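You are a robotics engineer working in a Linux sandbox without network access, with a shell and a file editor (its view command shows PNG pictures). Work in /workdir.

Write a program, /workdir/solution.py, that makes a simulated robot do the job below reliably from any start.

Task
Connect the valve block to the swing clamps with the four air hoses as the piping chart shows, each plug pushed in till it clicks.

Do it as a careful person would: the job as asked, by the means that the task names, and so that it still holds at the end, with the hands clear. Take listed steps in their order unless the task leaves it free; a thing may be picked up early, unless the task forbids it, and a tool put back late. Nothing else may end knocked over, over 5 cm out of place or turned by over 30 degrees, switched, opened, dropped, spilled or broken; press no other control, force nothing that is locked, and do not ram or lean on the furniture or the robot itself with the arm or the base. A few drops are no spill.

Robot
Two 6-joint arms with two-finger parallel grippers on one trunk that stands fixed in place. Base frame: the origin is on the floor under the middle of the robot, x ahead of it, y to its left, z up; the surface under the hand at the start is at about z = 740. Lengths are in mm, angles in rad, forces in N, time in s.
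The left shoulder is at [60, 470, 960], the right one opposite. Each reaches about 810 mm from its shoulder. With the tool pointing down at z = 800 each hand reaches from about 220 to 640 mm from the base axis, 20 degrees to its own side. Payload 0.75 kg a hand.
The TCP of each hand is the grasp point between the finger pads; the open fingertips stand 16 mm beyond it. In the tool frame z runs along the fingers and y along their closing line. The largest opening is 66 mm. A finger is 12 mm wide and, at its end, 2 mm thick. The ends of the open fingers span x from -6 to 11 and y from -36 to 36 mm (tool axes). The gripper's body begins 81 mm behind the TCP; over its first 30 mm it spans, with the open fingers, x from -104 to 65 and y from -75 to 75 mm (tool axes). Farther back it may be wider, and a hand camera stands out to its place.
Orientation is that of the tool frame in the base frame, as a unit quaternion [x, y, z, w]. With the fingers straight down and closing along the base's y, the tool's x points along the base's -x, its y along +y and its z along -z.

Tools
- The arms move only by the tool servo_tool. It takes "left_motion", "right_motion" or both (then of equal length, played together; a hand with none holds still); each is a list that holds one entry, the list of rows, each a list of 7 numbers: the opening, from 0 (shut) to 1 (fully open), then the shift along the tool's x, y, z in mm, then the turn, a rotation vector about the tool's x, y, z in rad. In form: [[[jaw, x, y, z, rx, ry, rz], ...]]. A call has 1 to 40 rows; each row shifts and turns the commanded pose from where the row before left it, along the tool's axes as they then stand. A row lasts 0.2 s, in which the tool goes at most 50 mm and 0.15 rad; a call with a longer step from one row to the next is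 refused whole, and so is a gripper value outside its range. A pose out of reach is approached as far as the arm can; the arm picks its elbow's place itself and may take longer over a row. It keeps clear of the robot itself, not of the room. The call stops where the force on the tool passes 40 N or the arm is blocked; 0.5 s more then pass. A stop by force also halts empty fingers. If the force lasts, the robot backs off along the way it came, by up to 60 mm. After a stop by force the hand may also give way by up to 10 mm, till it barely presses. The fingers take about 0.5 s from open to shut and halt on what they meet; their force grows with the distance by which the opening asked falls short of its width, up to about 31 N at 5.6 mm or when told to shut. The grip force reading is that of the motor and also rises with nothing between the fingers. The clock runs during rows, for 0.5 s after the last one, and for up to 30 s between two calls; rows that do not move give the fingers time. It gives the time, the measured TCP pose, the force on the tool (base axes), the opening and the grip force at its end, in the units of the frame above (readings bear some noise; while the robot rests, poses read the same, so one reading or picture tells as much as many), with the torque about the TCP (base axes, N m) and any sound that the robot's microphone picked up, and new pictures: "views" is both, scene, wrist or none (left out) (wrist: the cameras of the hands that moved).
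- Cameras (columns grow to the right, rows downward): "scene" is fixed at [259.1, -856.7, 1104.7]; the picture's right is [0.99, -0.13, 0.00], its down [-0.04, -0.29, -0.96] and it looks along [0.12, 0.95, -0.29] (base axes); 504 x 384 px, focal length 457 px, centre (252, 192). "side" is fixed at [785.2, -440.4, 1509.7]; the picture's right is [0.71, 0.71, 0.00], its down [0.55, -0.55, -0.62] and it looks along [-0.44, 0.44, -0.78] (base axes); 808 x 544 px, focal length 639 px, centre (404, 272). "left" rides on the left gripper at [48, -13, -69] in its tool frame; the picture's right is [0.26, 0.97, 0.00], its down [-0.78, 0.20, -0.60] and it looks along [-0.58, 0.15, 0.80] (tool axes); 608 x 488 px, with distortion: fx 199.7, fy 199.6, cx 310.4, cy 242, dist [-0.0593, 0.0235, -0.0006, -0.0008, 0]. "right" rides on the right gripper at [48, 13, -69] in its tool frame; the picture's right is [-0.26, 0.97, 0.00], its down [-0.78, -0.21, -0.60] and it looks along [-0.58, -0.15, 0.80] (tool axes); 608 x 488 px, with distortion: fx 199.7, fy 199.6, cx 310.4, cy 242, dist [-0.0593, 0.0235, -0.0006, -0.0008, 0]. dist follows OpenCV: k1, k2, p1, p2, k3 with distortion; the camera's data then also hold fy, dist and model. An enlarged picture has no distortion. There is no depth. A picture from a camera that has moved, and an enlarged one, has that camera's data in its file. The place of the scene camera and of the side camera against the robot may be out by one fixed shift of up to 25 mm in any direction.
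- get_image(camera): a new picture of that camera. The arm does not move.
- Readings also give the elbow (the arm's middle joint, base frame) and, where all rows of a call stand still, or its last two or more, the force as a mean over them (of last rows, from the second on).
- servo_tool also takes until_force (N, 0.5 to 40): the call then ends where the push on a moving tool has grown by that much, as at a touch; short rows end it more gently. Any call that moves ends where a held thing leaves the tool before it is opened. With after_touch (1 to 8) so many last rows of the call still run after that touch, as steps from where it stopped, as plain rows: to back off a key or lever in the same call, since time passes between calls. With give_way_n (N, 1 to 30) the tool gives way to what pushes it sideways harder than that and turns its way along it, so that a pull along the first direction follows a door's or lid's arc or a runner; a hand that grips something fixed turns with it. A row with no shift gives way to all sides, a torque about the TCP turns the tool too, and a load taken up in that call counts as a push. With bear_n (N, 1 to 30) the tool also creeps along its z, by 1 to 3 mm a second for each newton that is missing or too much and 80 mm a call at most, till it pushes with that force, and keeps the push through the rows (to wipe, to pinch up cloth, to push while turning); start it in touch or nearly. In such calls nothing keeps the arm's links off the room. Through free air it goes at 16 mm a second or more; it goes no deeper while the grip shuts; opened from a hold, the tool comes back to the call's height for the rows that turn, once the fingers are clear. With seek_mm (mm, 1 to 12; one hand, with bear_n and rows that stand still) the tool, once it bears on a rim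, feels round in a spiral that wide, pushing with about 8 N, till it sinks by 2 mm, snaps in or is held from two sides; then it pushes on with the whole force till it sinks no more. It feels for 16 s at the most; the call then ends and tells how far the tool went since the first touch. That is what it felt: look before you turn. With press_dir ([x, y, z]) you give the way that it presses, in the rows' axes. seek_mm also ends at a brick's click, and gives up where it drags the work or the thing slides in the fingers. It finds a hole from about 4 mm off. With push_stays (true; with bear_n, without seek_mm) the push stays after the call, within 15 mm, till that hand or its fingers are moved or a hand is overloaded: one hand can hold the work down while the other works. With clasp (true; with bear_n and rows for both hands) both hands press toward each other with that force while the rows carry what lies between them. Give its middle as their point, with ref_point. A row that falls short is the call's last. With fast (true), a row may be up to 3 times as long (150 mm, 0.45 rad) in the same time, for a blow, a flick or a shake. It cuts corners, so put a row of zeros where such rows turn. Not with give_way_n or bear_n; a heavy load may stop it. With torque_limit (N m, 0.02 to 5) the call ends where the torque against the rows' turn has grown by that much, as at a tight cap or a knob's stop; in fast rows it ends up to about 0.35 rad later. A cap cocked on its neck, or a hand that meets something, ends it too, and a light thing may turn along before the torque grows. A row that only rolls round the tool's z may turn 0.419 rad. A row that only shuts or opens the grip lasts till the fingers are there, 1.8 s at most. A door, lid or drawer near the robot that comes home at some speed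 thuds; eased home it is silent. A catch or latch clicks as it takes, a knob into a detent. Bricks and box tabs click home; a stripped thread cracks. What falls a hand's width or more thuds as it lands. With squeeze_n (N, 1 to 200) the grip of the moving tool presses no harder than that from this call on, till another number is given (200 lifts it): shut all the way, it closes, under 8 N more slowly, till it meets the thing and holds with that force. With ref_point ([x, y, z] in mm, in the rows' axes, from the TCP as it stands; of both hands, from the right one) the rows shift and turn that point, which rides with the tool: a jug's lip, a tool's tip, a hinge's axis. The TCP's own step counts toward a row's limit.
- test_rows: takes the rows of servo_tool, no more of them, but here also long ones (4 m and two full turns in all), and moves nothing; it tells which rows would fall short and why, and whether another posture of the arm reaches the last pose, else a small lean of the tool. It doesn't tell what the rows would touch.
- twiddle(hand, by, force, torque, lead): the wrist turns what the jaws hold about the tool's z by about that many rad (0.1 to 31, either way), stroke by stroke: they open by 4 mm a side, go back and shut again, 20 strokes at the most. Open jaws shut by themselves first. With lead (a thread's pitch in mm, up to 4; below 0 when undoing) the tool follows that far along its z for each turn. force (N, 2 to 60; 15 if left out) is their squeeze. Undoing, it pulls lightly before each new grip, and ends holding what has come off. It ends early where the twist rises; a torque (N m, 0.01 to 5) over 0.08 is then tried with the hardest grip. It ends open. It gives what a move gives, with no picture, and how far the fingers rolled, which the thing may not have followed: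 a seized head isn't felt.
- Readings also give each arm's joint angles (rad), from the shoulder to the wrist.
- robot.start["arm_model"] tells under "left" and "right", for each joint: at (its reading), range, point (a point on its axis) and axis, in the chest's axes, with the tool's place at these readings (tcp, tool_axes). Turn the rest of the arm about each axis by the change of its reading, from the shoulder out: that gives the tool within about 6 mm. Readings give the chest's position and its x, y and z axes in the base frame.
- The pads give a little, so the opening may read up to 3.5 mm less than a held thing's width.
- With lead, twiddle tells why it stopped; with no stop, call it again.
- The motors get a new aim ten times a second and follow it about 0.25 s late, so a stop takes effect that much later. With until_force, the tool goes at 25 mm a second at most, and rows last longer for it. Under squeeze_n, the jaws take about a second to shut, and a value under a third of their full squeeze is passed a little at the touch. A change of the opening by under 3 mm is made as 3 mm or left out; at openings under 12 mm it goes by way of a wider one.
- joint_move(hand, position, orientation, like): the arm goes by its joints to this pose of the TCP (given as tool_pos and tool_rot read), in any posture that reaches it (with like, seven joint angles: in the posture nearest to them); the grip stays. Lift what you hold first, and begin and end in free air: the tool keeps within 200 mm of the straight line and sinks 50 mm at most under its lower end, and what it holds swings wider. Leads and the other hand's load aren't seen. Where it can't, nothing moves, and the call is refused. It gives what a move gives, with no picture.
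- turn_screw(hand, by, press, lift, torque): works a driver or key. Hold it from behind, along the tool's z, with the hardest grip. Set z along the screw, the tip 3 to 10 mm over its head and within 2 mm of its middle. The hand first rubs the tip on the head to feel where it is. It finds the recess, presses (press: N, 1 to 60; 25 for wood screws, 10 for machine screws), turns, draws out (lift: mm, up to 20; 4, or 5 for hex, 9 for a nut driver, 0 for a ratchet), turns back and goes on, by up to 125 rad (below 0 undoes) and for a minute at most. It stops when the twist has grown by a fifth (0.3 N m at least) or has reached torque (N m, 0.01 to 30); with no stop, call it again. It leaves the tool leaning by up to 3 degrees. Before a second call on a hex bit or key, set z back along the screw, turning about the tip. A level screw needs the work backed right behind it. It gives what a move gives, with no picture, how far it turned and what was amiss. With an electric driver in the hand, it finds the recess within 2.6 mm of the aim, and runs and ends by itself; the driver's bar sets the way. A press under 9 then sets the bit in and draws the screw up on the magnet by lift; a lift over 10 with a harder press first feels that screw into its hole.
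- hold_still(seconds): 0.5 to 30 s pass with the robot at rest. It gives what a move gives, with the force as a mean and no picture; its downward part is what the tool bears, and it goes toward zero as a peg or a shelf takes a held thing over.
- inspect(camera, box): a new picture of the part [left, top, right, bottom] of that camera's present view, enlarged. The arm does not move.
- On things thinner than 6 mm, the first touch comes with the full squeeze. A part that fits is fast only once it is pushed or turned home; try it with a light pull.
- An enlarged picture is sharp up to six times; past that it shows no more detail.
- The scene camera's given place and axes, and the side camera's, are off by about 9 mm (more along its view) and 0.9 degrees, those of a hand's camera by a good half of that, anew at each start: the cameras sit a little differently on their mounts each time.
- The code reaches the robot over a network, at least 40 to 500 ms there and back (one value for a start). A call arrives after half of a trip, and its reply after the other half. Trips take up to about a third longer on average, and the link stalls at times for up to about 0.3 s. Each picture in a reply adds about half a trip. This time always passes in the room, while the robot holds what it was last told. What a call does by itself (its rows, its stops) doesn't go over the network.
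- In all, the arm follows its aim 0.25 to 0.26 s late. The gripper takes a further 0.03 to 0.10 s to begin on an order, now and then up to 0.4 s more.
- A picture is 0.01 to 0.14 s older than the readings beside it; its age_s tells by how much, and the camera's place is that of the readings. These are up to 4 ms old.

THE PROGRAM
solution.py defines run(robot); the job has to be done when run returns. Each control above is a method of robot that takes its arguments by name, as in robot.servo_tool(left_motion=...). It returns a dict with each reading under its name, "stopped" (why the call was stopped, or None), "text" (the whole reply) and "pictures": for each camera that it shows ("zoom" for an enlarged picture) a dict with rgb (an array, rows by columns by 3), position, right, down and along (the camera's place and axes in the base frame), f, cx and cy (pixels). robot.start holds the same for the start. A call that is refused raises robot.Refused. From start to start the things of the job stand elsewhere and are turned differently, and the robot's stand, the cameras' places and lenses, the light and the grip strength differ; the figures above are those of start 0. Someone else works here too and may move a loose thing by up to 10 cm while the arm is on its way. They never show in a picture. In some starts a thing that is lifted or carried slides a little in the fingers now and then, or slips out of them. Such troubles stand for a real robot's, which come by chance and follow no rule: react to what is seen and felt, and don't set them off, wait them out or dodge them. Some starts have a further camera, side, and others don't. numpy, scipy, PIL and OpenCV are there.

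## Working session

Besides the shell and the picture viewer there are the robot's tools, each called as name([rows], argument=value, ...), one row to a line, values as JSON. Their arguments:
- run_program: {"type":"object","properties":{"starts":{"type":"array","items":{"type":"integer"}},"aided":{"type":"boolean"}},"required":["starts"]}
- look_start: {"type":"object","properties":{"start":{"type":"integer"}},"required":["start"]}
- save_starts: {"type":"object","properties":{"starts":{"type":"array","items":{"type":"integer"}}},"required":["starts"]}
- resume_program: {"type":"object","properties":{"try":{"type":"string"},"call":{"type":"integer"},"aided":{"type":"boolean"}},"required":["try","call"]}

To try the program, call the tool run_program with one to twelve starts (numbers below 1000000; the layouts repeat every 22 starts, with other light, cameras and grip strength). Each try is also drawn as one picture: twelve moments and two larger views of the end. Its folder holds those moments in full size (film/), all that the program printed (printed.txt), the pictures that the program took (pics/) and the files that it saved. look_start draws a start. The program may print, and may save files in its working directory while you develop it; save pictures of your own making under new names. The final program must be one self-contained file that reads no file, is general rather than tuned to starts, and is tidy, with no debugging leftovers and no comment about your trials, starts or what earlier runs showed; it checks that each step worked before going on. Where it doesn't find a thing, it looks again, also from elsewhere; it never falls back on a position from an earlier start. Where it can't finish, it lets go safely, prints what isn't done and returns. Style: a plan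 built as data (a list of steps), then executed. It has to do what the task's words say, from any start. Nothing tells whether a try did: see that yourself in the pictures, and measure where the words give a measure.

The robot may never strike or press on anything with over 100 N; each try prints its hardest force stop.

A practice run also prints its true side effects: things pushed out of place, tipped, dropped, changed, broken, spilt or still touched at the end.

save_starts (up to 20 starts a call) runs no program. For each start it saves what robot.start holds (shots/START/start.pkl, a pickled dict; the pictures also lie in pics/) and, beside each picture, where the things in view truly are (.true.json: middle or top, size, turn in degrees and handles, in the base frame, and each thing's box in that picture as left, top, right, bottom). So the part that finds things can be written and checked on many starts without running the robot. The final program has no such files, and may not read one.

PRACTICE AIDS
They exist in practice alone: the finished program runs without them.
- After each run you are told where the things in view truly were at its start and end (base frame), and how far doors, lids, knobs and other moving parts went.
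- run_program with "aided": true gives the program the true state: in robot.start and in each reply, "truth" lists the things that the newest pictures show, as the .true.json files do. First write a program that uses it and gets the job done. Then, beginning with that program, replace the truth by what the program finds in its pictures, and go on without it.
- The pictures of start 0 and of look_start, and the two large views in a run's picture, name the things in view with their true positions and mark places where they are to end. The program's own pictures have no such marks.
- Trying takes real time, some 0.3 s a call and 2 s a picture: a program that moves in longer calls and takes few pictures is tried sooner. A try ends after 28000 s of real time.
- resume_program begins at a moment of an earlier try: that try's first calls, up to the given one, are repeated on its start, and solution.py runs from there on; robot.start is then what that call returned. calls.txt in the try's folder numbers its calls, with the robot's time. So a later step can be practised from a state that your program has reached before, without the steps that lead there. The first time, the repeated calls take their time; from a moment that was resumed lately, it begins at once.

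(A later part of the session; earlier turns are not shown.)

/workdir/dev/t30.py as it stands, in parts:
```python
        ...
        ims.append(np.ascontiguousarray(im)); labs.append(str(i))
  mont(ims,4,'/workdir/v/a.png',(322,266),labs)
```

run_program(starts=[400,401,402,403,404,405,406,407,408,409,410])

```text
start 400: the program ran to its end; ended at 722 s after 461 calls; force stops 0; side effects: none; picture: runs/065_start400/film.png
truly, at the start (base frame, mm): red air hose middle [337.0, -1.0, 743.0]; red hose plug middle [324.0, 244.0, 747.0], turned 72.0 degrees; red hose plug middle [361.0, -243.0, 747.0], turned -80.0 degrees; blue air hose middle [281.0, -59.0, 743.0]; blue hose plug middle [275.0, 186.0, 747.0], turned 26.0 degrees; blue hose plug middle [291.0, -305.0, 747.0], turned 50.0 degrees; yellow air hose middle [472.0, 1.0, 743.0]; yellow hose plug middle [500.0, 245.0, 747.0], turned 42.0 degrees; yellow hose plug middle [449.0, -243.0, 747.0], turned 128.0 degrees; green air hose middle [358.0, -212.0, 743.0]; green hose plug middle [309.0, 21.0, 747.0], turned 91.0 degrees; green hose plug middle [431.0, -442.0, 747.0], turned 176.0 degrees
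truly, at the end (base frame, mm): red air hose middle [382.0, -68.0, 762.0]; red hose plug middle [485.0, 85.0, 785.0], turned -77.0 degrees; red hose plug middle [485.0, -190.0, 785.0], turned 72.0 degrees; blue air hose middle [376.0, -88.0, 766.0]; blue hose plug middle [485.0, 45.0, 785.0], turned -60.0 degrees; blue hose plug middle [485.0, -150.0, 785.0], turned 86.0 degrees; yellow air hose middle [383.0, -136.0, 763.0]; yellow hose plug middle [485.0, 5.0, 785.0], turned 90.0 degrees; yellow hose plug middle [485.0, -300.0, 785.0], turned -80.0 degrees; green air hose middle [368.0, -139.0, 763.0]; green hose plug middle [485.0, -35.0, 785.0], turned -92.0 degrees; green hose plug middle [485.0, -260.0, 785.0], turned 82.0 degrees; ramp shoe middle [430.0, -710.0, 759.0], turned 90.0 degrees; flat shoe middle [530.0, -710.0, 759.0], turned -86.0 degrees
All four hoses are connected.

start 401: the program ran to its end; ended at 609 s after 432 calls; force stops 0; side effects: none; picture: runs/065_start401/film.png
truly, at the start (base frame, mm): red air hose middle [418.0, 6.0, 745.0]; red hose plug middle [354.0, 236.0, 747.0], turned -61.0 degrees; red hose plug middle [441.0, -236.0, 747.0], turned 41.0 degrees; blue air hose middle [321.0, -63.0, 743.0]; blue hose plug middle [327.0, 182.0, 747.0], turned 23.0 degrees; blue hose plug middle [320.0, -309.0, 747.0], turned 48.0 degrees; yellow air hose middle [538.0, 12.0, 743.0]; yellow hose plug middle [576.0, 255.0, 747.0], turned 65.0 degrees; yellow hose plug middle [511.0, -232.0, 747.0], turned 96.0 degrees; green air hose middle [388.0, -6.0, 743.0]; green hose plug middle [412.0, 237.0, 747.0], turned 147.0 degrees; green hose plug middle [375.0, -251.0, 747.0], turned 169.0 degrees
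truly, at the end (base frame, mm): red air hose middle [428.0, -67.0, 762.0]; red hose plug middle [535.0, 85.0, 785.0], turned -81.0 degrees; red hose plug middle [535.0, -190.0, 785.0], turned -19.0 degrees; blue air hose middle [422.0, -85.0, 764.0]; blue hose plug middle [535.0, 45.0, 785.0], turned -87.0 degrees; blue hose plug middle [535.0, -150.0, 785.0], turned 57.0 degrees; yellow air hose middle [435.0, -137.0, 761.0]; yellow hose plug middle [535.0, 5.0, 785.0], turned 90.0 degrees; yellow hose plug middle [535.0, -300.0, 785.0], turned 88.0 degrees; green air hose middle [424.0, -121.0, 763.0]; green hose plug middle [535.0, -35.0, 785.0], turned -90.0 degrees; green hose plug middle [535.0, -260.0, 785.0], turned -93.0 degrees
All four hoses are connected.

start 402: the program ran to its end; ended at 749 s after 504 calls; force stops 0; side effects: none; picture: runs/065_start402/film.png
truly, at the start (base frame, mm): red air hose middle [494.0, -205.0, 743.0]; red hose plug middle [472.0, 39.0, 747.0], turned 59.0 degrees; red hose plug middle [516.0, -450.0, 747.0], turned 39.0 degrees; blue air hose middle [286.0, -87.0, 743.0]; blue hose plug middle [296.0, 157.0, 747.0], turned 22.0 degrees; blue hose plug middle [280.0, -333.0, 747.0], turned 47.0 degrees; yellow air hose middle [413.0, 28.0, 743.0]; yellow hose plug middle [432.0, 273.0, 747.0], turned 44.0 degrees; yellow hose plug middle [399.0, -217.0, 747.0], turned 130.0 degrees; green air hose middle [347.0, -151.0, 743.0]; green hose plug middle [347.0, 94.0, 747.0], turned 152.0 degrees; green hose plug middle [349.0, -397.0, 747.0], turned 154.0 degrees
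truly, at the end (base frame, mm): red air hose middle [377.0, -60.0, 762.0]; red hose plug middle [485.0, 85.0, 785.0], turned 125.0 degrees; red hose plug middle [485.0, -190.0, 785.0], turned 88.0 degrees; blue air hose middle [362.0, -55.0, 765.0]; blue hose plug middle [485.0, 45.0, 785.0], turned 19.0 degrees; blue hose plug middle [485.0, -150.0, 785.0], turned -76.0 degrees; yellow air hose middle [380.0, -145.0, 765.0]; yellow hose plug middle [485.0, 5.0, 785.0], turned -88.0 degrees; yellow hose plug middle [485.0, -300.0, 785.0], turned 85.0 degrees; green air hose middle [366.0, -141.0, 767.0]; green hose plug middle [485.0, -35.0, 785.0], turned -89.0 degrees; green hose plug middle [485.0, -260.0, 785.0], turned -90.0 degrees; ramp shoe middle [430.0, -710.0, 759.0], turned 90.0 degrees; flat shoe middle [530.0, -710.0, 759.0], turned -86.0 degrees
connect a clamp port: the right arm did not get through: stopped in row 5 (right hand): the held thing left the tool; the commanded pose is now the measured one
connect a clamp port: the right arm did not get through: stopped in row 6 (right hand): the held thing left the tool; the commanded pose is now the measured one
All four hoses are connected.

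start 403: the program ran to its end; ended at 648 s after 440 calls; force stops 0; side effects: none; picture: runs/065_start403/film.png
truly, at the start (base frame, mm): red air hose middle [446.0, -132.0, 743.0]; red hose plug middle [472.0, 113.0, 747.0], turned 48.0 degrees; red hose plug middle [421.0, -376.0, 747.0], turned 28.0 degrees; blue air hose middle [326.0, -125.0, 743.0]; blue hose plug middle [348.0, 119.0, 747.0], turned 25.0 degrees; blue hose plug middle [308.0, -371.0, 747.0], turned 53.0 degrees; yellow air hose middle [410.0, -24.0, 743.0]; yellow hose plug middle [417.0, 222.0, 747.0], turned 47.0 degrees; yellow hose plug middle [407.0, -269.0, 747.0], turned 133.0 degrees; green air hose middle [358.0, 46.0, 743.0]; green hose plug middle [391.0, 289.0, 747.0], turned 142.0 degrees; green hose plug middle [326.0, -198.0, 747.0], turned 143.0 degrees
truly, at the end (base frame, mm): red air hose middle [377.0, -10.0, 761.0]; red hose plug middle [485.0, 135.0, 785.0], turned 109.0 degrees; red hose plug middle [485.0, -140.0, 785.0], turned -77.0 degrees; blue air hose middle [363.0, -7.0, 763.0]; blue hose plug middle [485.0, 95.0, 785.0], turned 86.0 degrees; blue hose plug middle [485.0, -100.0, 785.0], turned 30.0 degrees; yellow air hose middle [381.0, -95.0, 764.0]; yellow hose plug middle [485.0, 55.0, 785.0], turned -15.0 degrees; yellow hose plug middle [485.0, -250.0, 785.0], turned -12.0 degrees; green air hose middle [367.0, -91.0, 763.0]; green hose plug middle [485.0, 15.0, 785.0], turned 87.0 degrees; green hose plug middle [485.0, -210.0, 785.0], turned 83.0 degrees; ramp shoe middle [430.0, -660.0, 759.0], turned 90.0 degrees; flat shoe middle [530.0, -660.0, 759.0], turned -86.0 degrees; flat shoe middle [430.0, -750.0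, 759.0], turned -96.0 degrees
All four hoses are connected.

start 404: the program ran to its end; ended at 609 s after 408 calls; force stops 0; side effects: none; picture: runs/065_start404/film.png
truly, at the start (base frame, mm): red air hose middle [422.0, 72.0, 743.0]; red hose plug middle [430.0, 318.0, 747.0], turned 61.0 degrees; red hose plug middle [408.0, -173.0, 747.0], turned 37.0 degrees; blue air hose middle [326.0, -154.0, 745.0]; blue hose plug middle [390.0, 82.0, 747.0], turned 76.0 degrees; blue hose plug middle [259.0, -391.0, 747.0], turned 49.0 degrees; yellow air hose middle [436.0, 6.0, 743.0]; yellow hose plug middle [457.0, 251.0, 747.0], turned 67.0 degrees; yellow hose plug middle [419.0, -239.0, 747.0], turned 115.0 degrees; green air hose middle [324.0, -126.0, 743.0]; green hose plug middle [272.0, 114.0, 747.0], turned 179.0 degrees; green hose plug middle [377.0, -365.0, 747.0], turned 171.0 degrees; piping chart middle [713.0, 28.0, 873.0], turned -83.0 degrees
truly, at the end (base frame, mm): red air hose middle [329.0, -15.0, 764.0]; red hose plug middle [435.0, 135.0, 785.0], turned 5.0 degrees; red hose plug middle [435.0, -140.0, 785.0], turned 80.0 degrees; blue air hose middle [333.0, -36.0, 761.0]; blue hose plug middle [435.0, 95.0, 785.0], turned 89.0 degrees; blue hose plug middle [435.0, -100.0, 785.0], turned -45.0 degrees; yellow air hose middle [331.0, -95.0, 763.0]; yellow hose plug middle [435.0, 55.0, 785.0], turned 89.0 degrees; yellow hose plug middle [435.0, -250.0, 785.0], turned 90.0 degrees; green air hose middle [318.0, -89.0, 763.0]; green hose plug middle [435.0, 15.0, 785.0], turned -151.0 degrees; green hose plug middle [435.0, -210.0, 785.0], turned 40.0 degrees
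All four hoses are connected.

start 405: the program ran to its end; ended at 708 s after 451 calls; force stops 1, the hardest at 40 N; side effects: none; picture: runs/065_start405/film.png
truly, at the start (base frame, mm): red air hose middle [431.0, -30.0, 743.0]; red hose plug middle [453.0, 215.0, 747.0], turned 49.0 degrees; red hose plug middle [411.0, -274.0, 747.0], turned 29.0 degrees; blue air hose middle [318.0, 19.0, 743.0]; blue hose plug middle [370.0, 252.0, 747.0], turned 22.0 degrees; blue hose plug middle [255.0, -217.0, 747.0], turned 59.0 degrees; yellow air hose middle [364.0, -76.0, 746.0]; yellow hose plug middle [310.0, 159.0, 747.0], turned 24.0 degrees; yellow hose plug middle [338.0, -314.0, 747.0], turned 162.0 degrees; green air hose middle [345.0, -180.0, 744.0]; green hose plug middle [299.0, 59.0, 747.0], turned -83.0 degrees; green hose plug middle [375.0, -419.0, 747.0], turned 163.0 degrees; piping chart middle [724.0, -79.0, 873.0], turned -78.0 degrees
truly, at the end (base frame, mm): red air hose middle [328.0, -60.0, 762.0]; red hose plug middle [435.0, 85.0, 785.0], turned 90.0 degrees; red hose plug middle [435.0, -190.0, 785.0], turned 89.0 degrees; blue air hose middle [312.0, -57.0, 764.0]; blue hose plug middle [435.0, 45.0, 785.0], turned 84.0 degrees; blue hose plug middle [435.0, -150.0, 785.0], turned -89.0 degrees; yellow air hose middle [331.0, -140.0, 767.0]; yellow hose plug middle [435.0, 5.0, 785.0], turned -90.0 degrees; yellow hose plug middle [435.0, -300.0, 785.0], turned -90.0 degrees; green air hose middle [317.0, -142.0, 762.0]; green hose plug middle [435.0, -35.0, 785.0], turned -88.0 degrees; green hose plug middle [435.0, -260.0, 785.0], turned -92.0 degrees; ramp shoe middle [380.0, -710.0, 759.0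], turned 90.0 degrees; flat shoe middle [480.0, -710.0, 759.0], turned -86.0 degrees
All four hoses are connected.

start 406: the program ran to its end; ended at 685 s after 471 calls; force stops 0; side effects: none; picture: runs/065_start406/film.png
truly, at the start (base frame, mm): red air hose middle [378.0, -67.0, 743.0]; red hose plug middle [429.0, 173.0, 747.0], turned 42.0 degrees; red hose plug middle [328.0, -307.0, 747.0], turned 22.0 degrees; blue air hose middle [303.0, -212.0, 743.0]; blue hose plug middle [298.0, 33.0, 747.0], turned 25.0 degrees; blue hose plug middle [311.0, -458.0, 747.0], turned 50.0 degrees; yellow air hose middle [422.0, -185.0, 743.0]; yellow hose plug middle [429.0, 61.0, 747.0], turned 47.0 degrees; yellow hose plug middle [420.0, -430.0, 747.0], turned 133.0 degrees; green air hose middle [247.0, -44.0, 743.0]; green hose plug middle [244.0, 201.0, 747.0], turned 153.0 degrees; green hose plug middle [251.0, -290.0, 747.0], turned 155.0 degrees; piping chart middle [705.0, -25.0, 873.0], turned -103.0 degrees
truly, at the end (base frame, mm): red air hose middle [326.0, -110.0, 762.0]; red hose plug middle [435.0, 35.0, 785.0], turned -89.0 degrees; red hose plug middle [435.0, -240.0, 785.0], turned 53.0 degrees; blue air hose middle [313.0, -105.0, 763.0]; blue hose plug middle [435.0, -5.0, 785.0], turned -89.0 degrees; blue hose plug middle [435.0, -200.0, 785.0], turned -89.0 degrees; yellow air hose middle [332.0, -196.0, 761.0]; yellow hose plug middle [435.0, -45.0, 785.0], turned 54.0 degrees; yellow hose plug middle [435.0, -350.0, 785.0], turned 86.0 degrees; green air hose middle [316.0, -189.0, 769.0]; green hose plug middle [435.0, -85.0, 785.0], turned -89.0 degrees; green hose plug middle [435.0, -310.0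, 785.0], turned -90.0 degrees; ramp shoe middle [380.0, -760.0, 759.0], turned 90.0 degrees; flat shoe middle [480.0, -760.0, 759.0], turned -86.0 degrees
All four hoses are connected.

start 407: the program ran to its end; ended at 592 s after 425 calls; force stops 0; side effects: none; picture: runs/065_start407/film.png
truly, at the start (base frame, mm): red air hose middle [316.0, 9.0, 743.0]; red hose plug middle [304.0, 255.0, 747.0], turned 56.0 degrees; red hose plug middle [328.0, -236.0, 747.0], turned 37.0 degrees; blue air hose middle [270.0, -221.0, 743.0]; blue hose plug middle [288.0, 23.0, 747.0], turned 20.0 degrees; blue hose plug middle [257.0, -467.0, 747.0], turned 45.0 degrees; yellow air hose middle [413.0, -158.0, 743.0]; yellow hose plug middle [360.0, 82.0, 747.0], turned 41.0 degrees; yellow hose plug middle [471.0, -396.0, 747.0], turned -167.0 degrees; green air hose middle [308.0, -139.0, 743.0]; green hose plug middle [302.0, 106.0, 747.0], turned 153.0 degrees; green hose plug middle [315.0, -384.0, 747.0], turned 156.0 degrees
truly, at the end (base frame, mm): red air hose middle [326.0, -59.0, 762.0]; red hose plug middle [435.0, 85.0, 785.0], turned -92.0 degrees; red hose plug middle [435.0, -190.0, 785.0], turned -13.0 degrees; blue air hose middle [312.0, -53.0, 765.0]; blue hose plug middle [435.0, 45.0, 785.0], turned 90.0 degrees; blue hose plug middle [435.0, -150.0, 785.0], turned -88.0 degrees; yellow air hose middle [332.0, -148.0, 761.0]; yellow hose plug middle [435.0, 5.0, 785.0], turned -50.0 degrees; yellow hose plug middle [435.0, -300.0, 785.0], turned 90.0 degrees; green air hose middle [317.0, -139.0, 764.0]; green hose plug middle [435.0, -35.0, 785.0], turned -91.0 degrees; green hose plug middle [435.0, -260.0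, 785.0], turned -87.0 degrees
All four hoses are connected.

start 408: the program ran to its end; ended at 642 s after 421 calls; force stops 0; side effects: none; picture: runs/065_start408/film.png
truly, at the start (base frame, mm): red air hose middle [448.0, 100.0, 745.0]; red hose plug middle [498.0, 337.0, 747.0], turned 176.0 degrees; red hose plug middle [394.0, -135.0, 747.0], turned 155.0 degrees; blue air hose middle [333.0, 82.0, 743.0]; blue hose plug middle [377.0, 323.0, 747.0], turned 14.0 degrees; blue hose plug middle [293.0, -160.0, 747.0], turned 39.0 degrees; yellow air hose middle [441.0, 100.0, 743.0]; yellow hose plug middle [433.0, 345.0, 747.0], turned 21.0 degrees; yellow hose plug middle [452.0, -144.0, 747.0], turned -138.0 degrees; green air hose middle [384.0, -46.0, 744.0]; green hose plug middle [444.0, 192.0, 747.0], turned -105.0 degrees; green hose plug middle [327.0, -285.0, 747.0], turned 148.0 degrees; piping chart middle [716.0, -64.0, 873.0], turned -84.0 degrees
truly, at the end (base frame, mm): red air hose middle [384.0, 27.0, 764.0]; red hose plug middle [485.0, 185.0, 785.0], turned -4.0 degrees; red hose plug middle [485.0, -90.0, 785.0], turned 71.0 degrees; blue air hose middle [362.0, 44.0, 764.0]; blue hose plug middle [485.0, 145.0, 785.0], turned 78.0 degrees; blue hose plug middle [485.0, -50.0, 785.0], turned -62.0 degrees; yellow air hose middle [396.0, -35.0, 767.0]; yellow hose plug middle [485.0, 105.0, 785.0], turned 73.0 degrees; yellow hose plug middle [485.0, -200.0, 785.0], turned 94.0 degrees; green air hose middle [367.0, -45.0, 765.0]; green hose plug middle [485.0, 65.0, 785.0], turned 88.0 degrees; green hose plug middle [485.0, -160.0, 785.0], turned 146.0 degrees; ramp shoe middle [430.0, -610.0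, 759.0], turned 90.0 degrees; flat shoe middle [530.0, -610.0, 759.0], turned -86.0 degrees
All four hoses are connected.

start 409: the program ran to its end; ended at 613 s after 472 calls; force stops 0; side effects: none; picture: runs/065_start409/film.png
truly, at the start (base frame, mm): red air hose middle [369.0, -120.0, 744.0]; red hose plug middle [423.0, 120.0, 747.0], turned -103.0 degrees; red hose plug middle [324.0, -361.0, 747.0], turned 68.0 degrees; blue air hose middle [278.0, -121.0, 743.0]; blue hose plug middle [301.0, 123.0, 747.0], turned 18.0 degrees; blue hose plug middle [259.0, -366.0, 747.0], turned 44.0 degrees; yellow air hose middle [331.0, 1.0, 744.0]; yellow hose plug middle [323.0, 247.0, 747.0], turned 76.0 degrees; yellow hose plug middle [363.0, -242.0, 747.0], turned -72.0 degrees; green air hose middle [404.0, 48.0, 743.0]; green hose plug middle [396.0, 291.0, 747.0], turned -178.0 degrees; green hose plug middle [423.0, -195.0, 747.0], turned 180.0 degrees; piping chart middle [726.0, 24.0, 873.0], turned -79.0 degrees
truly, at the end (base frame, mm): red air hose middle [330.0, -21.0, 765.0]; red hose plug middle [435.0, 135.0, 785.0], turned 91.0 degrees; red hose plug middle [435.0, -140.0, 785.0], turned 84.0 degrees; blue air hose middle [313.0, -8.0, 763.0]; blue hose plug middle [435.0, 95.0, 785.0], turned -83.0 degrees; blue hose plug middle [435.0, -100.0, 785.0], turned 104.0 degrees; yellow air hose middle [330.0, -94.0, 768.0]; yellow hose plug middle [435.0, 55.0, 785.0], turned -46.0 degrees; yellow hose plug middle [436.0, -250.0, 785.0], turned -100.0 degrees; green air hose middle [328.0, -78.0, 763.0]; green hose plug middle [435.0, 15.0, 785.0], turned -36.0 degrees; green hose plug middle [435.0,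 -210.0, 785.0], turned -89.0 degrees
All four hoses are connected.

start 410: the program ran to its end; ended at 867 s after 579 calls; force stops 0; side effects: none; picture: runs/065_start410/film.png
truly, at the start (base frame, mm): red air hose middle [471.0, -86.0, 743.0]; red hose plug middle [441.0, 158.0, 747.0], turned 61.0 degrees; red hose plug middle [501.0, -330.0, 747.0], turned 41.0 degrees; blue air hose middle [326.0, -210.0, 743.0]; blue hose plug middle [314.0, 34.0, 747.0], turned 27.0 degrees; blue hose plug middle [342.0, -456.0, 747.0], turned 52.0 degrees; yellow air hose middle [459.0, -163.0, 743.0]; yellow hose plug middle [427.0, 80.0, 747.0], turned 56.0 degrees; yellow hose plug middle [495.0, -406.0, 747.0], turned 142.0 degrees; green air hose middle [437.0, -258.0, 743.0]; green hose plug middle [387.0, -17.0, 747.0], turned 164.0 degrees; green hose plug middle [488.0, -498.0, 747.0], turned 166.0 degrees
truly, at the end (base frame, mm): red air hose middle [426.0, -158.0, 762.0]; red hose plug middle [535.0, -15.0, 785.0], turned 89.0 degrees; red hose plug middle [535.0, -290.0, 785.0], turned 84.0 degrees; blue air hose middle [413.0, -160.0, 762.0]; blue hose plug middle [535.0, -55.0, 785.0], turned 84.0 degrees; blue hose plug middle [535.0, -250.0, 785.0], turned 89.0 degrees; yellow air hose middle [430.0, -245.0, 770.0]; yellow hose plug middle [535.0, -95.0, 785.0], turned 82.0 degrees; yellow hose plug middle [536.0, -400.0, 785.0], turned 90.0 degrees; green air hose middle [417.0, -238.0, 765.0]; green hose plug middle [535.0, -135.0, 785.0], turned 93.0 degrees; green hose plug middle [535.0, -360.0, 785.0], turned -86.0 degrees
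connect a clamp port: the plug has slipped out of the fingers
All four hoses are connected.
```

View /workdir/runs/065_start410/film.png

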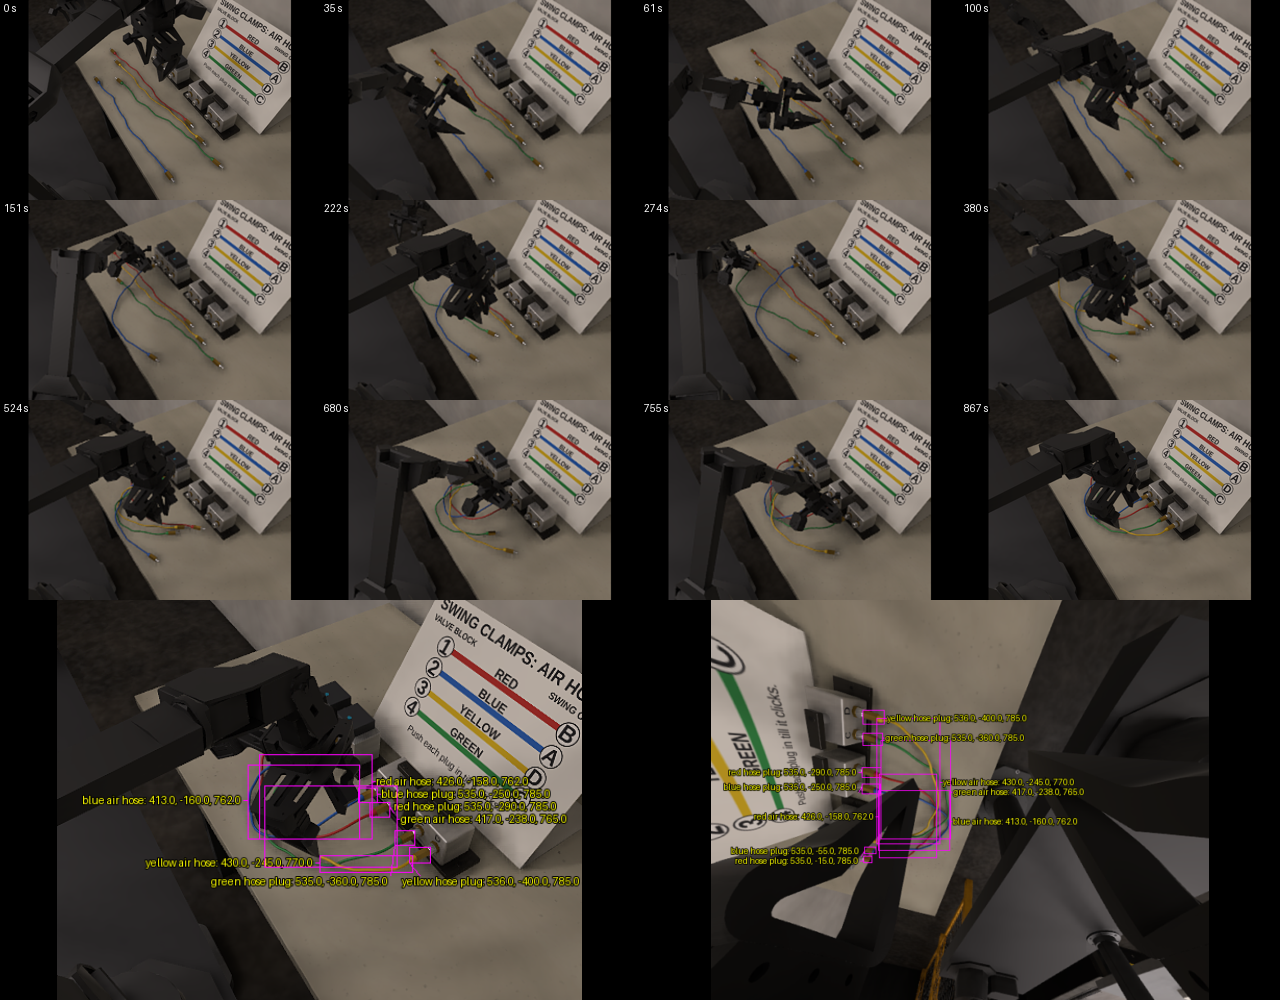

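run_program(starts=[411,412,413,414,415,416,417,418,419,420,421])

```text
start 411: the program ran to its end; ended at 891 s after 575 calls; force stops 0; side effects: none; picture: runs/066_start411/film.png
truly, at the start (base frame, mm): red air hose middle [347.0, 0.0, 745.0]; red hose plug middle [384.0, 240.0, 747.0], turned 151.0 degrees; red hose plug middle [332.0, -240.0, 747.0], turned 139.0 degrees; blue air hose middle [232.0, -131.0, 743.0]; blue hose plug middle [219.0, 113.0, 747.0], turned 27.0 degrees; blue hose plug middle [250.0, -377.0, 747.0], turned 52.0 degrees; yellow air hose middle [376.0, -91.0, 745.0]; yellow hose plug middle [341.0, 150.0, 747.0], turned 7.0 degrees; yellow hose plug middle [402.0, -330.0, 747.0], turned 24.0 degrees; green air hose middle [396.0, -74.0, 743.0]; green hose plug middle [436.0, 168.0, 747.0], turned 169.0 degrees; green hose plug middle [358.0, -316.0, 747.0], turned 173.0 degrees; piping chart middle [686.0, 35.0, 873.0], turned -80.0 degrees
truly, at the end (base frame, mm): red air hose middle [328.0, -14.0, 761.0]; red hose plug middle [435.0, 135.0, 785.0], turned 90.0 degrees; red hose plug middle [435.0, -140.0, 785.0], turned -89.0 degrees; blue air hose middle [323.0, -37.0, 766.0]; blue hose plug middle [435.0, 95.0, 785.0], turned -88.0 degrees; blue hose plug middle [435.0, -100.0, 785.0], turned -89.0 degrees; yellow air hose middle [331.0, -87.0, 764.0]; yellow hose plug middle [435.0, 55.0, 785.0], turned -90.0 degrees; yellow hose plug middle [435.0, -250.0, 785.0], turned -91.0 degrees; green air hose middle [325.0, -85.0, 765.0]; green hose plug middle [435.0, 15.0, 785.0], turned 43.0 degrees; green hose plug middle [435.0, -210.0, 785.0], turned -35.0 degrees; ramp shoe middle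 [380.0, -660.0, 759.0], turned 90.0 degrees; flat shoe middle [480.0, -660.0, 759.0], turned -86.0 degrees; flat shoe middle [380.0, -750.0, 759.0], turned -96.0 degrees; ramp shoe middle [480.0, -750.0, 759.0], turned -80.0 degrees
connect a valve port: the left arm did not get through: stopped in row 8 (left hand): the held thing left the tool; the commanded pose is now the measured one
All four hoses are connected.

start 412: the program ran to its end; ended at 679 s after 513 calls; force stops 0; side effects: none; picture: runs/066_start412/film.png
truly, at the start (base frame, mm): red air hose middle [431.0, -127.0, 745.0]; red hose plug middle [382.0, 113.0, 747.0], turned 143.0 degrees; red hose plug middle [470.0, -370.0, 747.0], turned 72.0 degrees; blue air hose middle [278.0, -200.0, 743.0]; blue hose plug middle [297.0, 44.0, 747.0], turned 20.0 degrees; blue hose plug middle [263.0, -446.0, 747.0], turned 45.0 degrees; yellow air hose middle [473.0, -168.0, 745.0]; yellow hose plug middle [510.0, 76.0, 747.0], turned 16.0 degrees; yellow hose plug middle [413.0, -403.0, 747.0], turned -152.0 degrees; green air hose middle [413.0, -237.0, 743.0]; green hose plug middle [466.0, 2.0, 747.0], turned 168.0 degrees; green hose plug middle [377.0, -480.0, 747.0], turned 173.0 degrees
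truly, at the end (base frame, mm): red air hose middle [378.0, -168.0, 762.0]; red hose plug middle [485.0, -15.0, 785.0], turned -90.0 degrees; red hose plug middle [485.0, -290.0, 785.0], turned 88.0 degrees; blue air hose middle [362.0, -154.0, 766.0]; blue hose plug middle [485.0, -55.0, 785.0], turned -90.0 degrees; blue hose plug middle [485.0, -250.0, 785.0], turned -90.0 degrees; yellow air hose middle [380.0, -239.0, 768.0]; yellow hose plug middle [485.0, -95.0, 785.0], turned -90.0 degrees; yellow hose plug middle [485.0, -400.0, 785.0], turned -89.0 degrees; green air hose middle [373.0, -230.0, 766.0]; green hose plug middle [485.0, -135.0, 785.0], turned -91.0 degrees; green hose plug middle [485.0, -360.0, 785.0], turned -89.0 degrees
All four hoses are connected.

start 413: the program ran to its end; ended at 564 s after 417 calls; force stops 0; side effects: none; picture: runs/066_start413/film.png
truly, at the start (base frame, mm): red air hose middle [443.0, -175.0, 743.0]; red hose plug middle [477.0, 68.0, 747.0], turned 28.0 degrees; red hose plug middle [408.0, -418.0, 747.0], turned 29.0 degrees; blue air hose middle [272.0, -119.0, 743.0]; blue hose plug middle [264.0, 126.0, 747.0], turned 26.0 degrees; blue hose plug middle [284.0, -365.0, 747.0], turned 51.0 degrees; yellow air hose middle [436.0, -44.0, 744.0]; yellow hose plug middle [453.0, 201.0, 747.0], turned 75.0 degrees; yellow hose plug middle [429.0, -289.0, 747.0], turned -89.0 degrees; green air hose middle [356.0, -90.0, 743.0]; green hose plug middle [378.0, 155.0, 747.0], turned 147.0 degrees; green hose plug middle [335.0, -334.0, 747.0], turned 149.0 degrees; piping chart middle [715.0, -151.0, 873.0], turned -94.0 degrees
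truly, at the end (base frame, mm): red air hose middle [376.0, -60.0, 762.0]; red hose plug middle [485.0, 85.0, 785.0], turned 137.0 degrees; red hose plug middle [485.0, -190.0, 785.0], turned -97.0 degrees; blue air hose middle [363.0, -60.0, 765.0]; blue hose plug middle [485.0, 45.0, 785.0], turned -90.0 degrees; blue hose plug middle [485.0, -150.0, 785.0], turned -90.0 degrees; yellow air hose middle [382.0, -146.0, 762.0]; yellow hose plug middle [485.0, 5.0, 785.0], turned -88.0 degrees; yellow hose plug middle [485.0, -300.0, 785.0], turned 82.0 degrees; green air hose middle [366.0, -137.0, 769.0]; green hose plug middle [485.0, -35.0, 785.0], turned -90.0 degrees; green hose plug middle [485.0, -260.0, 785.0], turned -90.0 degrees; ramp shoe middle [430.0, -710.0, 759.0], turned 90.0 degrees; flat shoe middle [530.0, -710.0, 759.0], turned -86.0 degrees
All four hoses are connected.

start 414: the program ran to its end; ended at 874 s after 572 calls; force stops 3, the hardest at 40 N; side effects: none; picture: runs/066_start414/film.png
truly, at the start (base frame, mm): red air hose middle [447.0, -80.0, 746.0]; red hose plug middle [524.0, 153.0, 747.0], turned 165.0 degrees; red hose plug middle [392.0, -318.0, 747.0], turned -7.0 degrees; blue air hose middle [306.0, -112.0, 743.0]; blue hose plug middle [353.0, 128.0, 747.0], turned 13.0 degrees; blue hose plug middle [263.0, -354.0, 747.0], turned 38.0 degrees; yellow air hose middle [425.0, -101.0, 743.0]; yellow hose plug middle [431.0, 144.0, 747.0], turned 30.0 degrees; yellow hose plug middle [439.0, -345.0, 747.0], turned 152.0 degrees; green air hose middle [341.0, -277.0, 743.0]; green hose plug middle [338.0, -31.0, 747.0], turned 153.0 degrees; green hose plug middle [346.0, -522.0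, 747.0], turned 155.0 degrees
truly, at the end (base frame, mm): red air hose middle [381.0, -167.0, 762.0]; red hose plug middle [485.0, -15.0, 785.0], turned 90.0 degrees; red hose plug middle [485.0, -290.0, 785.0], turned 91.0 degrees; blue air hose middle [374.0, -187.0, 763.0]; blue hose plug middle [485.0, -55.0, 785.0], turned -89.0 degrees; blue hose plug middle [485.0, -250.0, 785.0], turned -89.0 degrees; yellow air hose middle [401.0, -226.0, 768.0]; yellow hose plug middle [485.0, -95.0, 785.0], turned 89.0 degrees; yellow hose plug middle [485.0, -400.0, 785.0], turned 106.0 degrees; green air hose middle [366.0, -238.0, 766.0]; green hose plug middle [485.0, -135.0, 785.0], turned 91.0 degrees; green hose plug middle [485.0, -360.0, 786.0], turned -82.0 degrees
All four hoses are connected.

start 415: the program ran to its end; ended at 608 s after 473 calls; force stops 0; side effects: none; picture: runs/066_start415/film.png
truly, at the start (base frame, mm): red air hose middle [381.0, -120.0, 743.0]; red hose plug middle [383.0, 125.0, 747.0], turned 51.0 degrees; red hose plug middle [379.0, -365.0, 747.0], turned 22.0 degrees; blue air hose middle [389.0, 5.0, 745.0]; blue hose plug middle [339.0, 244.0, 747.0], turned 12.0 degrees; blue hose plug middle [448.0, -233.0, 747.0], turned -79.0 degrees; yellow air hose middle [431.0, -168.0, 743.0]; yellow hose plug middle [431.0, 76.0, 747.0], turned -169.0 degrees; yellow hose plug middle [431.0, -413.0, 747.0], turned -170.0 degrees; green air hose middle [310.0, 17.0, 743.0]; green hose plug middle [287.0, 261.0, 747.0], turned 157.0 degrees; green hose plug middle [334.0, -228.0, 747.0], turned 160.0 degrees
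truly, at the end (base frame, mm): red air hose middle [376.0, -62.0, 763.0]; red hose plug middle [485.0, 85.0, 785.0], turned 163.0 degrees; red hose plug middle [485.0, -190.0, 785.0], turned -37.0 degrees; blue air hose middle [368.0, -78.0, 763.0]; blue hose plug middle [485.0, 45.0, 785.0], turned -84.0 degrees; blue hose plug middle [485.0, -150.0, 785.0], turned -72.0 degrees; yellow air hose middle [388.0, -132.0, 763.0]; yellow hose plug middle [485.0, 5.0, 785.0], turned -90.0 degrees; yellow hose plug middle [485.0, -300.0, 785.0], turned -90.0 degrees; green air hose middle [366.0, -141.0, 767.0]; green hose plug middle [485.0, -35.0, 785.0], turned -90.0 degrees; green hose plug middle [485.0, -260.0, 785.0], turned -91.0 degrees; ramp shoe middle [430.0, -710.0, 759.0], turned 90.0 degrees; flat shoe middle [530.0, -710.0, 759.0], turned -86.0 degrees
connect a valve port: the left arm did not get through: stopped in row 7 (left hand): the held thing left the tool; the commanded pose is now the measured one
connect a clamp port: the right arm did not get through: stopped in row 6 (right hand): the held thing left the tool; the commanded pose is now the measured one
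All four hoses are connected.

start 416: the program ran to its end; ended at 590 s after 439 calls; force stops 0; side effects: none; picture: runs/066_start416/film.png
truly, at the start (base frame, mm): red air hose middle [308.0, 22.0, 743.0]; red hose plug middle [302.0, 264.0, 747.0], turned -30.0 degrees; red hose plug middle [307.0, -221.0, 747.0], turned 7.0 degrees; blue air hose middle [223.0, 16.0, 743.0]; blue hose plug middle [212.0, 261.0, 747.0], turned 27.0 degrees; blue hose plug middle [238.0, -230.0, 747.0], turned 52.0 degrees; yellow air hose middle [376.0, 11.0, 743.0]; yellow hose plug middle [343.0, 255.0, 747.0], turned 56.0 degrees; yellow hose plug middle [413.0, -231.0, 747.0], turned 145.0 degrees; green air hose middle [355.0, -79.0, 744.0]; green hose plug middle [282.0, 155.0, 747.0], turned -139.0 degrees; green hose plug middle [393.0, -318.0, 747.0], turned 36.0 degrees
truly, at the end (base frame, mm): red air hose middle [324.0, -9.0, 771.0]; red hose plug middle [435.0, 135.0, 785.0], turned 72.0 degrees; red hose plug middle [435.0, -140.0, 785.0], turned -65.0 degrees; blue air hose middle [313.0, -2.0, 762.0]; blue hose plug middle [435.0, 95.0, 785.0], turned -64.0 degrees; blue hose plug middle [435.0, -100.0, 785.0], turned -89.0 degrees; yellow air hose middle [331.0, -93.0, 767.0]; yellow hose plug middle [435.0, 55.0, 785.0], turned 47.0 degrees; yellow hose plug middle [435.0, -250.0, 785.0], turned 89.0 degrees; green air hose middle [317.0, -89.0, 765.0]; green hose plug middle [435.0, 15.0, 785.0], turned -91.0 degrees; green hose plug middle [435.0, -210.0, 785.0], turned 81.0 degrees; ramp shoe middle [380.0, -660.0, 759.0], turned 90.0 degrees; flat shoe middle [480.0, -660.0, 759.0], turned -86.0 degrees
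All four hoses are connected.

start 417: the program ran to its end; ended at 725 s after 460 calls; force stops 0; side effects: none; picture: runs/066_start417/film.png
truly, at the start (base frame, mm): red air hose middle [422.0, -236.0, 745.0]; red hose plug middle [465.0, 1.0, 747.0], turned 161.0 degrees; red hose plug middle [393.0, -473.0, 747.0], turned 177.0 degrees; blue air hose middle [310.0, -62.0, 743.0]; blue hose plug middle [317.0, 183.0, 747.0], turned 25.0 degrees; blue hose plug middle [308.0, -307.0, 747.0], turned 35.0 degrees; yellow air hose middle [436.0, -197.0, 743.0]; yellow hose plug middle [418.0, 47.0, 747.0], turned 36.0 degrees; yellow hose plug middle [475.0, -439.0, 747.0], turned 131.0 degrees; green air hose middle [333.0, -167.0, 744.0]; green hose plug middle [301.0, 76.0, 747.0], turned -73.0 degrees; green hose plug middle [350.0, -413.0, 747.0], turned 135.0 degrees
truly, at the end (base frame, mm): red air hose middle [379.0, -118.0, 763.0]; red hose plug middle [485.0, 35.0, 785.0], turned -83.0 degrees; red hose plug middle [485.0, -240.0, 785.0], turned 90.0 degrees; blue air hose middle [363.0, -107.0, 763.0]; blue hose plug middle [485.0, -5.0, 785.0], turned -21.0 degrees; blue hose plug middle [485.0, -200.0, 785.0], turned -88.0 degrees; yellow air hose middle [380.0, -192.0, 766.0]; yellow hose plug middle [485.0, -45.0, 785.0], turned -90.0 degrees; yellow hose plug middle [485.0, -350.0, 785.0], turned -89.0 degrees; green air hose middle [375.0, -189.0, 764.0]; green hose plug middle [485.0, -85.0, 785.0], turned -90.0 degrees; green hose plug middle [485.0, -310.0, 784.0], turned -91.0 degrees; ramp shoe middle [430.0, -760.0, 759.0], turned 90.0 degrees
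All four hoses are connected.

start 418: the program ran to its end; ended at 606 s after 399 calls; force stops 0; side effects: none; picture: runs/066_start418/film.png
truly, at the start (base frame, mm): red air hose middle [419.0, -2.0, 743.0]; red hose plug middle [458.0, 240.0, 747.0], turned 63.0 degrees; red hose plug middle [381.0, -244.0, 747.0], turned 33.0 degrees; blue air hose middle [336.0, -2.0, 745.0]; blue hose plug middle [371.0, 239.0, 747.0], turned 44.0 degrees; blue hose plug middle [281.0, -242.0, 747.0], turned -95.0 degrees; yellow air hose middle [452.0, -127.0, 744.0]; yellow hose plug middle [410.0, 114.0, 747.0], turned -71.0 degrees; yellow hose plug middle [475.0, -371.0, 747.0], turned 70.0 degrees; green air hose middle [310.0, -125.0, 743.0]; green hose plug middle [306.0, 118.0, 747.0], turned -174.0 degrees; green hose plug middle [317.0, -368.0, 747.0], turned 158.0 degrees
truly, at the end (base frame, mm): red air hose middle [375.0, -58.0, 762.0]; red hose plug middle [485.0, 85.0, 785.0], turned 154.0 degrees; red hose plug middle [485.0, -190.0, 785.0], turned -89.0 degrees; blue air hose middle [363.0, -55.0, 763.0]; blue hose plug middle [485.0, 45.0, 785.0], turned -79.0 degrees; blue hose plug middle [485.0, -150.0, 785.0], turned -92.0 degrees; yellow air hose middle [382.0, -148.0, 761.0]; yellow hose plug middle [485.0, 5.0, 785.0], turned -89.0 degrees; yellow hose plug middle [485.0, -300.0, 785.0], turned 88.0 degrees; green air hose middle [367.0, -139.0, 765.0]; green hose plug middle [485.0, -35.0, 785.0], turned -88.0 degrees; green hose plug middle [485.0, -260.0, 785.0], turned 86.0 degrees
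All four hoses are connected.

start 419: the program ran to its end; ended at 645 s after 450 calls; force stops 0; side effects: none; picture: runs/066_start419/film.png
truly, at the start (base frame, mm): red air hose middle [330.0, -16.0, 744.0]; red hose plug middle [331.0, 229.0, 747.0], turned 1.0 degrees; red hose plug middle [332.0, -261.0, 747.0], turned -89.0 degrees; blue air hose middle [346.0, -188.0, 744.0]; blue hose plug middle [405.0, 49.0, 747.0], turned -103.0 degrees; blue hose plug middle [289.0, -427.0, 747.0], turned -4.0 degrees; yellow air hose middle [357.0, -91.0, 746.0]; yellow hose plug middle [363.0, 148.0, 747.0], turned -105.0 degrees; yellow hose plug middle [400.0, -329.0, 747.0], turned 74.0 degrees; green air hose middle [403.0, 2.0, 743.0]; green hose plug middle [392.0, 248.0, 747.0], turned 131.0 degrees; green hose plug middle [434.0, -241.0, 747.0], turned 146.0 degrees; piping chart middle [710.0, 53.0, 873.0], turned -102.0 degrees
truly, at the end (base frame, mm): red air hose middle [327.0, -9.0, 766.0]; red hose plug middle [435.0, 135.0, 785.0], turned -89.0 degrees; red hose plug middle [435.0, -140.0, 785.0], turned -86.0 degrees; blue air hose middle [338.0, -42.0, 759.0]; blue hose plug middle [435.0, 95.0, 785.0], turned 89.0 degrees; blue hose plug middle [435.0, -100.0, 785.0], turned -93.0 degrees; yellow air hose middle [332.0, -95.0, 764.0]; yellow hose plug middle [435.0, 55.0, 785.0], turned -93.0 degrees; yellow hose plug middle [435.0, -250.0, 785.0], turned -87.0 degrees; green air hose middle [323.0, -79.0, 758.0]; green hose plug middle [435.0, 15.0, 785.0], turned -55.0 degrees; green hose plug middle [435.0, -210.0, 785.0], turned -133.0 degrees; ramp shoe middle [380.0, -660.0, 759.0], turned 90.0 degrees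; flat shoe middle [480.0, -660.0, 759.0], turned -86.0 degrees; flat shoe middle [380.0, -750.0, 759.0], turned -96.0 degrees; ramp shoe middle [480.0, -750.0, 759.0], turned -80.0 degrees
connect a valve port: the blue hose is no longer where it was
All four hoses are connected.

start 420: the program ran to its end; ended at 709 s after 492 calls; force stops 0; side effects: none; picture: runs/066_start420/film.png
truly, at the start (base frame, mm): red air hose middle [387.0, -65.0, 744.0]; red hose plug middle [402.0, 180.0, 747.0], turned 78.0 degrees; red hose plug middle [367.0, -310.0, 747.0], turned -95.0 degrees; blue air hose middle [307.0, -239.0, 743.0]; blue hose plug middle [266.0, 2.0, 747.0], turned 34.0 degrees; blue hose plug middle [351.0, -481.0, 747.0], turned 59.0 degrees; yellow air hose middle [470.0, -25.0, 743.0]; yellow hose plug middle [468.0, 221.0, 747.0], turned 49.0 degrees; yellow hose plug middle [476.0, -270.0, 747.0], turned 135.0 degrees; green air hose middle [374.0, -224.0, 743.0]; green hose plug middle [314.0, 13.0, 747.0], turned -165.0 degrees; green hose plug middle [436.0, -460.0, 747.0], turned -152.0 degrees; piping chart middle [740.0, -178.0, 873.0], turned -85.0 degrees
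truly, at the end (base frame, mm): red air hose middle [376.0, -110.0, 762.0]; red hose plug middle [485.0, 35.0, 785.0], turned 36.0 degrees; red hose plug middle [485.0, -240.0, 785.0], turned -60.0 degrees; blue air hose middle [371.0, -135.0, 764.0]; blue hose plug middle [485.0, -5.0, 785.0], turned -89.0 degrees; blue hose plug middle [485.0, -200.0, 785.0], turned -90.0 degrees; yellow air hose middle [385.0, -185.0, 762.0]; yellow hose plug middle [485.0, -45.0, 785.0], turned -90.0 degrees; yellow hose plug middle [485.0, -350.0, 785.0], turned -86.0 degrees; green air hose middle [367.0, -186.0, 769.0]; green hose plug middle [485.0, -85.0, 785.0], turned -90.0 degrees; green hose plug middle [485.0, -310.0, 785.0], turned -89.0 degrees
connect a clamp port: the right arm did not get through: stopped in row 5 (right hand): the held thing left the tool; the commanded pose is now the measured one
All four hoses are connected.

start 421: the program ran to its end; ended at 584 s after 449 calls; force stops 0; side effects: none; picture: runs/066_start421/film.png
truly, at the start (base frame, mm): red air hose middle [314.0, -65.0, 743.0]; red hose plug middle [326.0, 179.0, 747.0], turned 11.0 degrees; red hose plug middle [302.0, -310.0, 747.0], turned 14.0 degrees; blue air hose middle [345.0, -177.0, 744.0]; blue hose plug middle [286.0, 58.0, 747.0], turned -66.0 degrees; blue hose plug middle [365.0, -422.0, 747.0], turned 24.0 degrees; yellow air hose middle [429.0, -176.0, 745.0]; yellow hose plug middle [392.0, 65.0, 747.0], turned 39.0 degrees; yellow hose plug middle [491.0, -413.0, 747.0], turned -74.0 degrees; green air hose middle [480.0, -205.0, 743.0]; green hose plug middle [473.0, 36.0, 747.0], turned -169.0 degrees; green hose plug middle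 [436.0, -445.0, 747.0], turned 152.0 degrees
truly, at the end (base frame, mm): red air hose middle [372.0, -107.0, 772.0]; red hose plug middle [485.0, 35.0, 785.0], turned -91.0 degrees; red hose plug middle [485.0, -240.0, 785.0], turned -88.0 degrees; blue air hose middle [376.0, -140.0, 764.0]; blue hose plug middle [485.0, -5.0, 785.0], turned -88.0 degrees; blue hose plug middle [485.0, -200.0, 785.0], turned 101.0 degrees; yellow air hose middle [383.0, -191.0, 762.0]; yellow hose plug middle [485.0, -45.0, 785.0], turned -90.0 degrees; yellow hose plug middle [485.0, -350.0, 785.0], turned -91.0 degrees; green air hose middle [369.0, -181.0, 765.0]; green hose plug middle [485.0, -85.0, 785.0], turned -91.0 degrees; green hose plug middle [485.0, -310.0, 785.0], turned -89.0 degrees; ramp shoe middle [430.0, -760.0, 759.0], turned 90.0 degrees
All four hoses are connected.
```

```bash
cd /workdir; cmp solution.py dev/sol_065.py && echo "unchanged"; cat runs/06[56]_start4*/printed.txt | sort | uniq -c | cut -c1-170; python3 - <<'EOF'
import cv2,glob,numpy as np
ims=[]
for d in sorted(glob.glob('/workdir/runs/06[56]_start4*')):
    im=cv2.imread(d+'/film.png'); h,w=im.shape[:2]
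    im=cv2.resize(im[600:,50:590],(320,237),interpolation=cv2.INTER_AREA); cv2.putText(im,d[-3:],(4,20),0,0.7,(0,255,255),2); ims.append(im)
ims+=[np.zeros_like(ims[0])]*(25-len(ims))
cv2.imwrite('/workdir/v/a.png',np.vstack([np.hstack(ims[i:i+5]) for i in range(0,25,5)]))
EOF
```

```text
unchanged
     22 All four hoses are connected.
      1 connect a clamp port: the plug has slipped out of the fingers
      2 connect a clamp port: the right arm did not get through: stopped in row 5 (right hand): the held thing left the tool; the commanded pose is now the measured one
      2 connect a clamp port: the right arm did not get through: stopped in row 6 (right hand): the held thing left the tool; the commanded pose is now the measured one
      1 connect a valve port: the blue hose is no longer where it was
      1 connect a valve port: the left arm did not get through: stopped in row 7 (left hand): the held thing left the tool; the commanded pose is now the measured one
      1 connect a valve port: the left arm did not get through: stopped in row 8 (left hand): the held thing left the tool; the commanded pose is now the measured one
```

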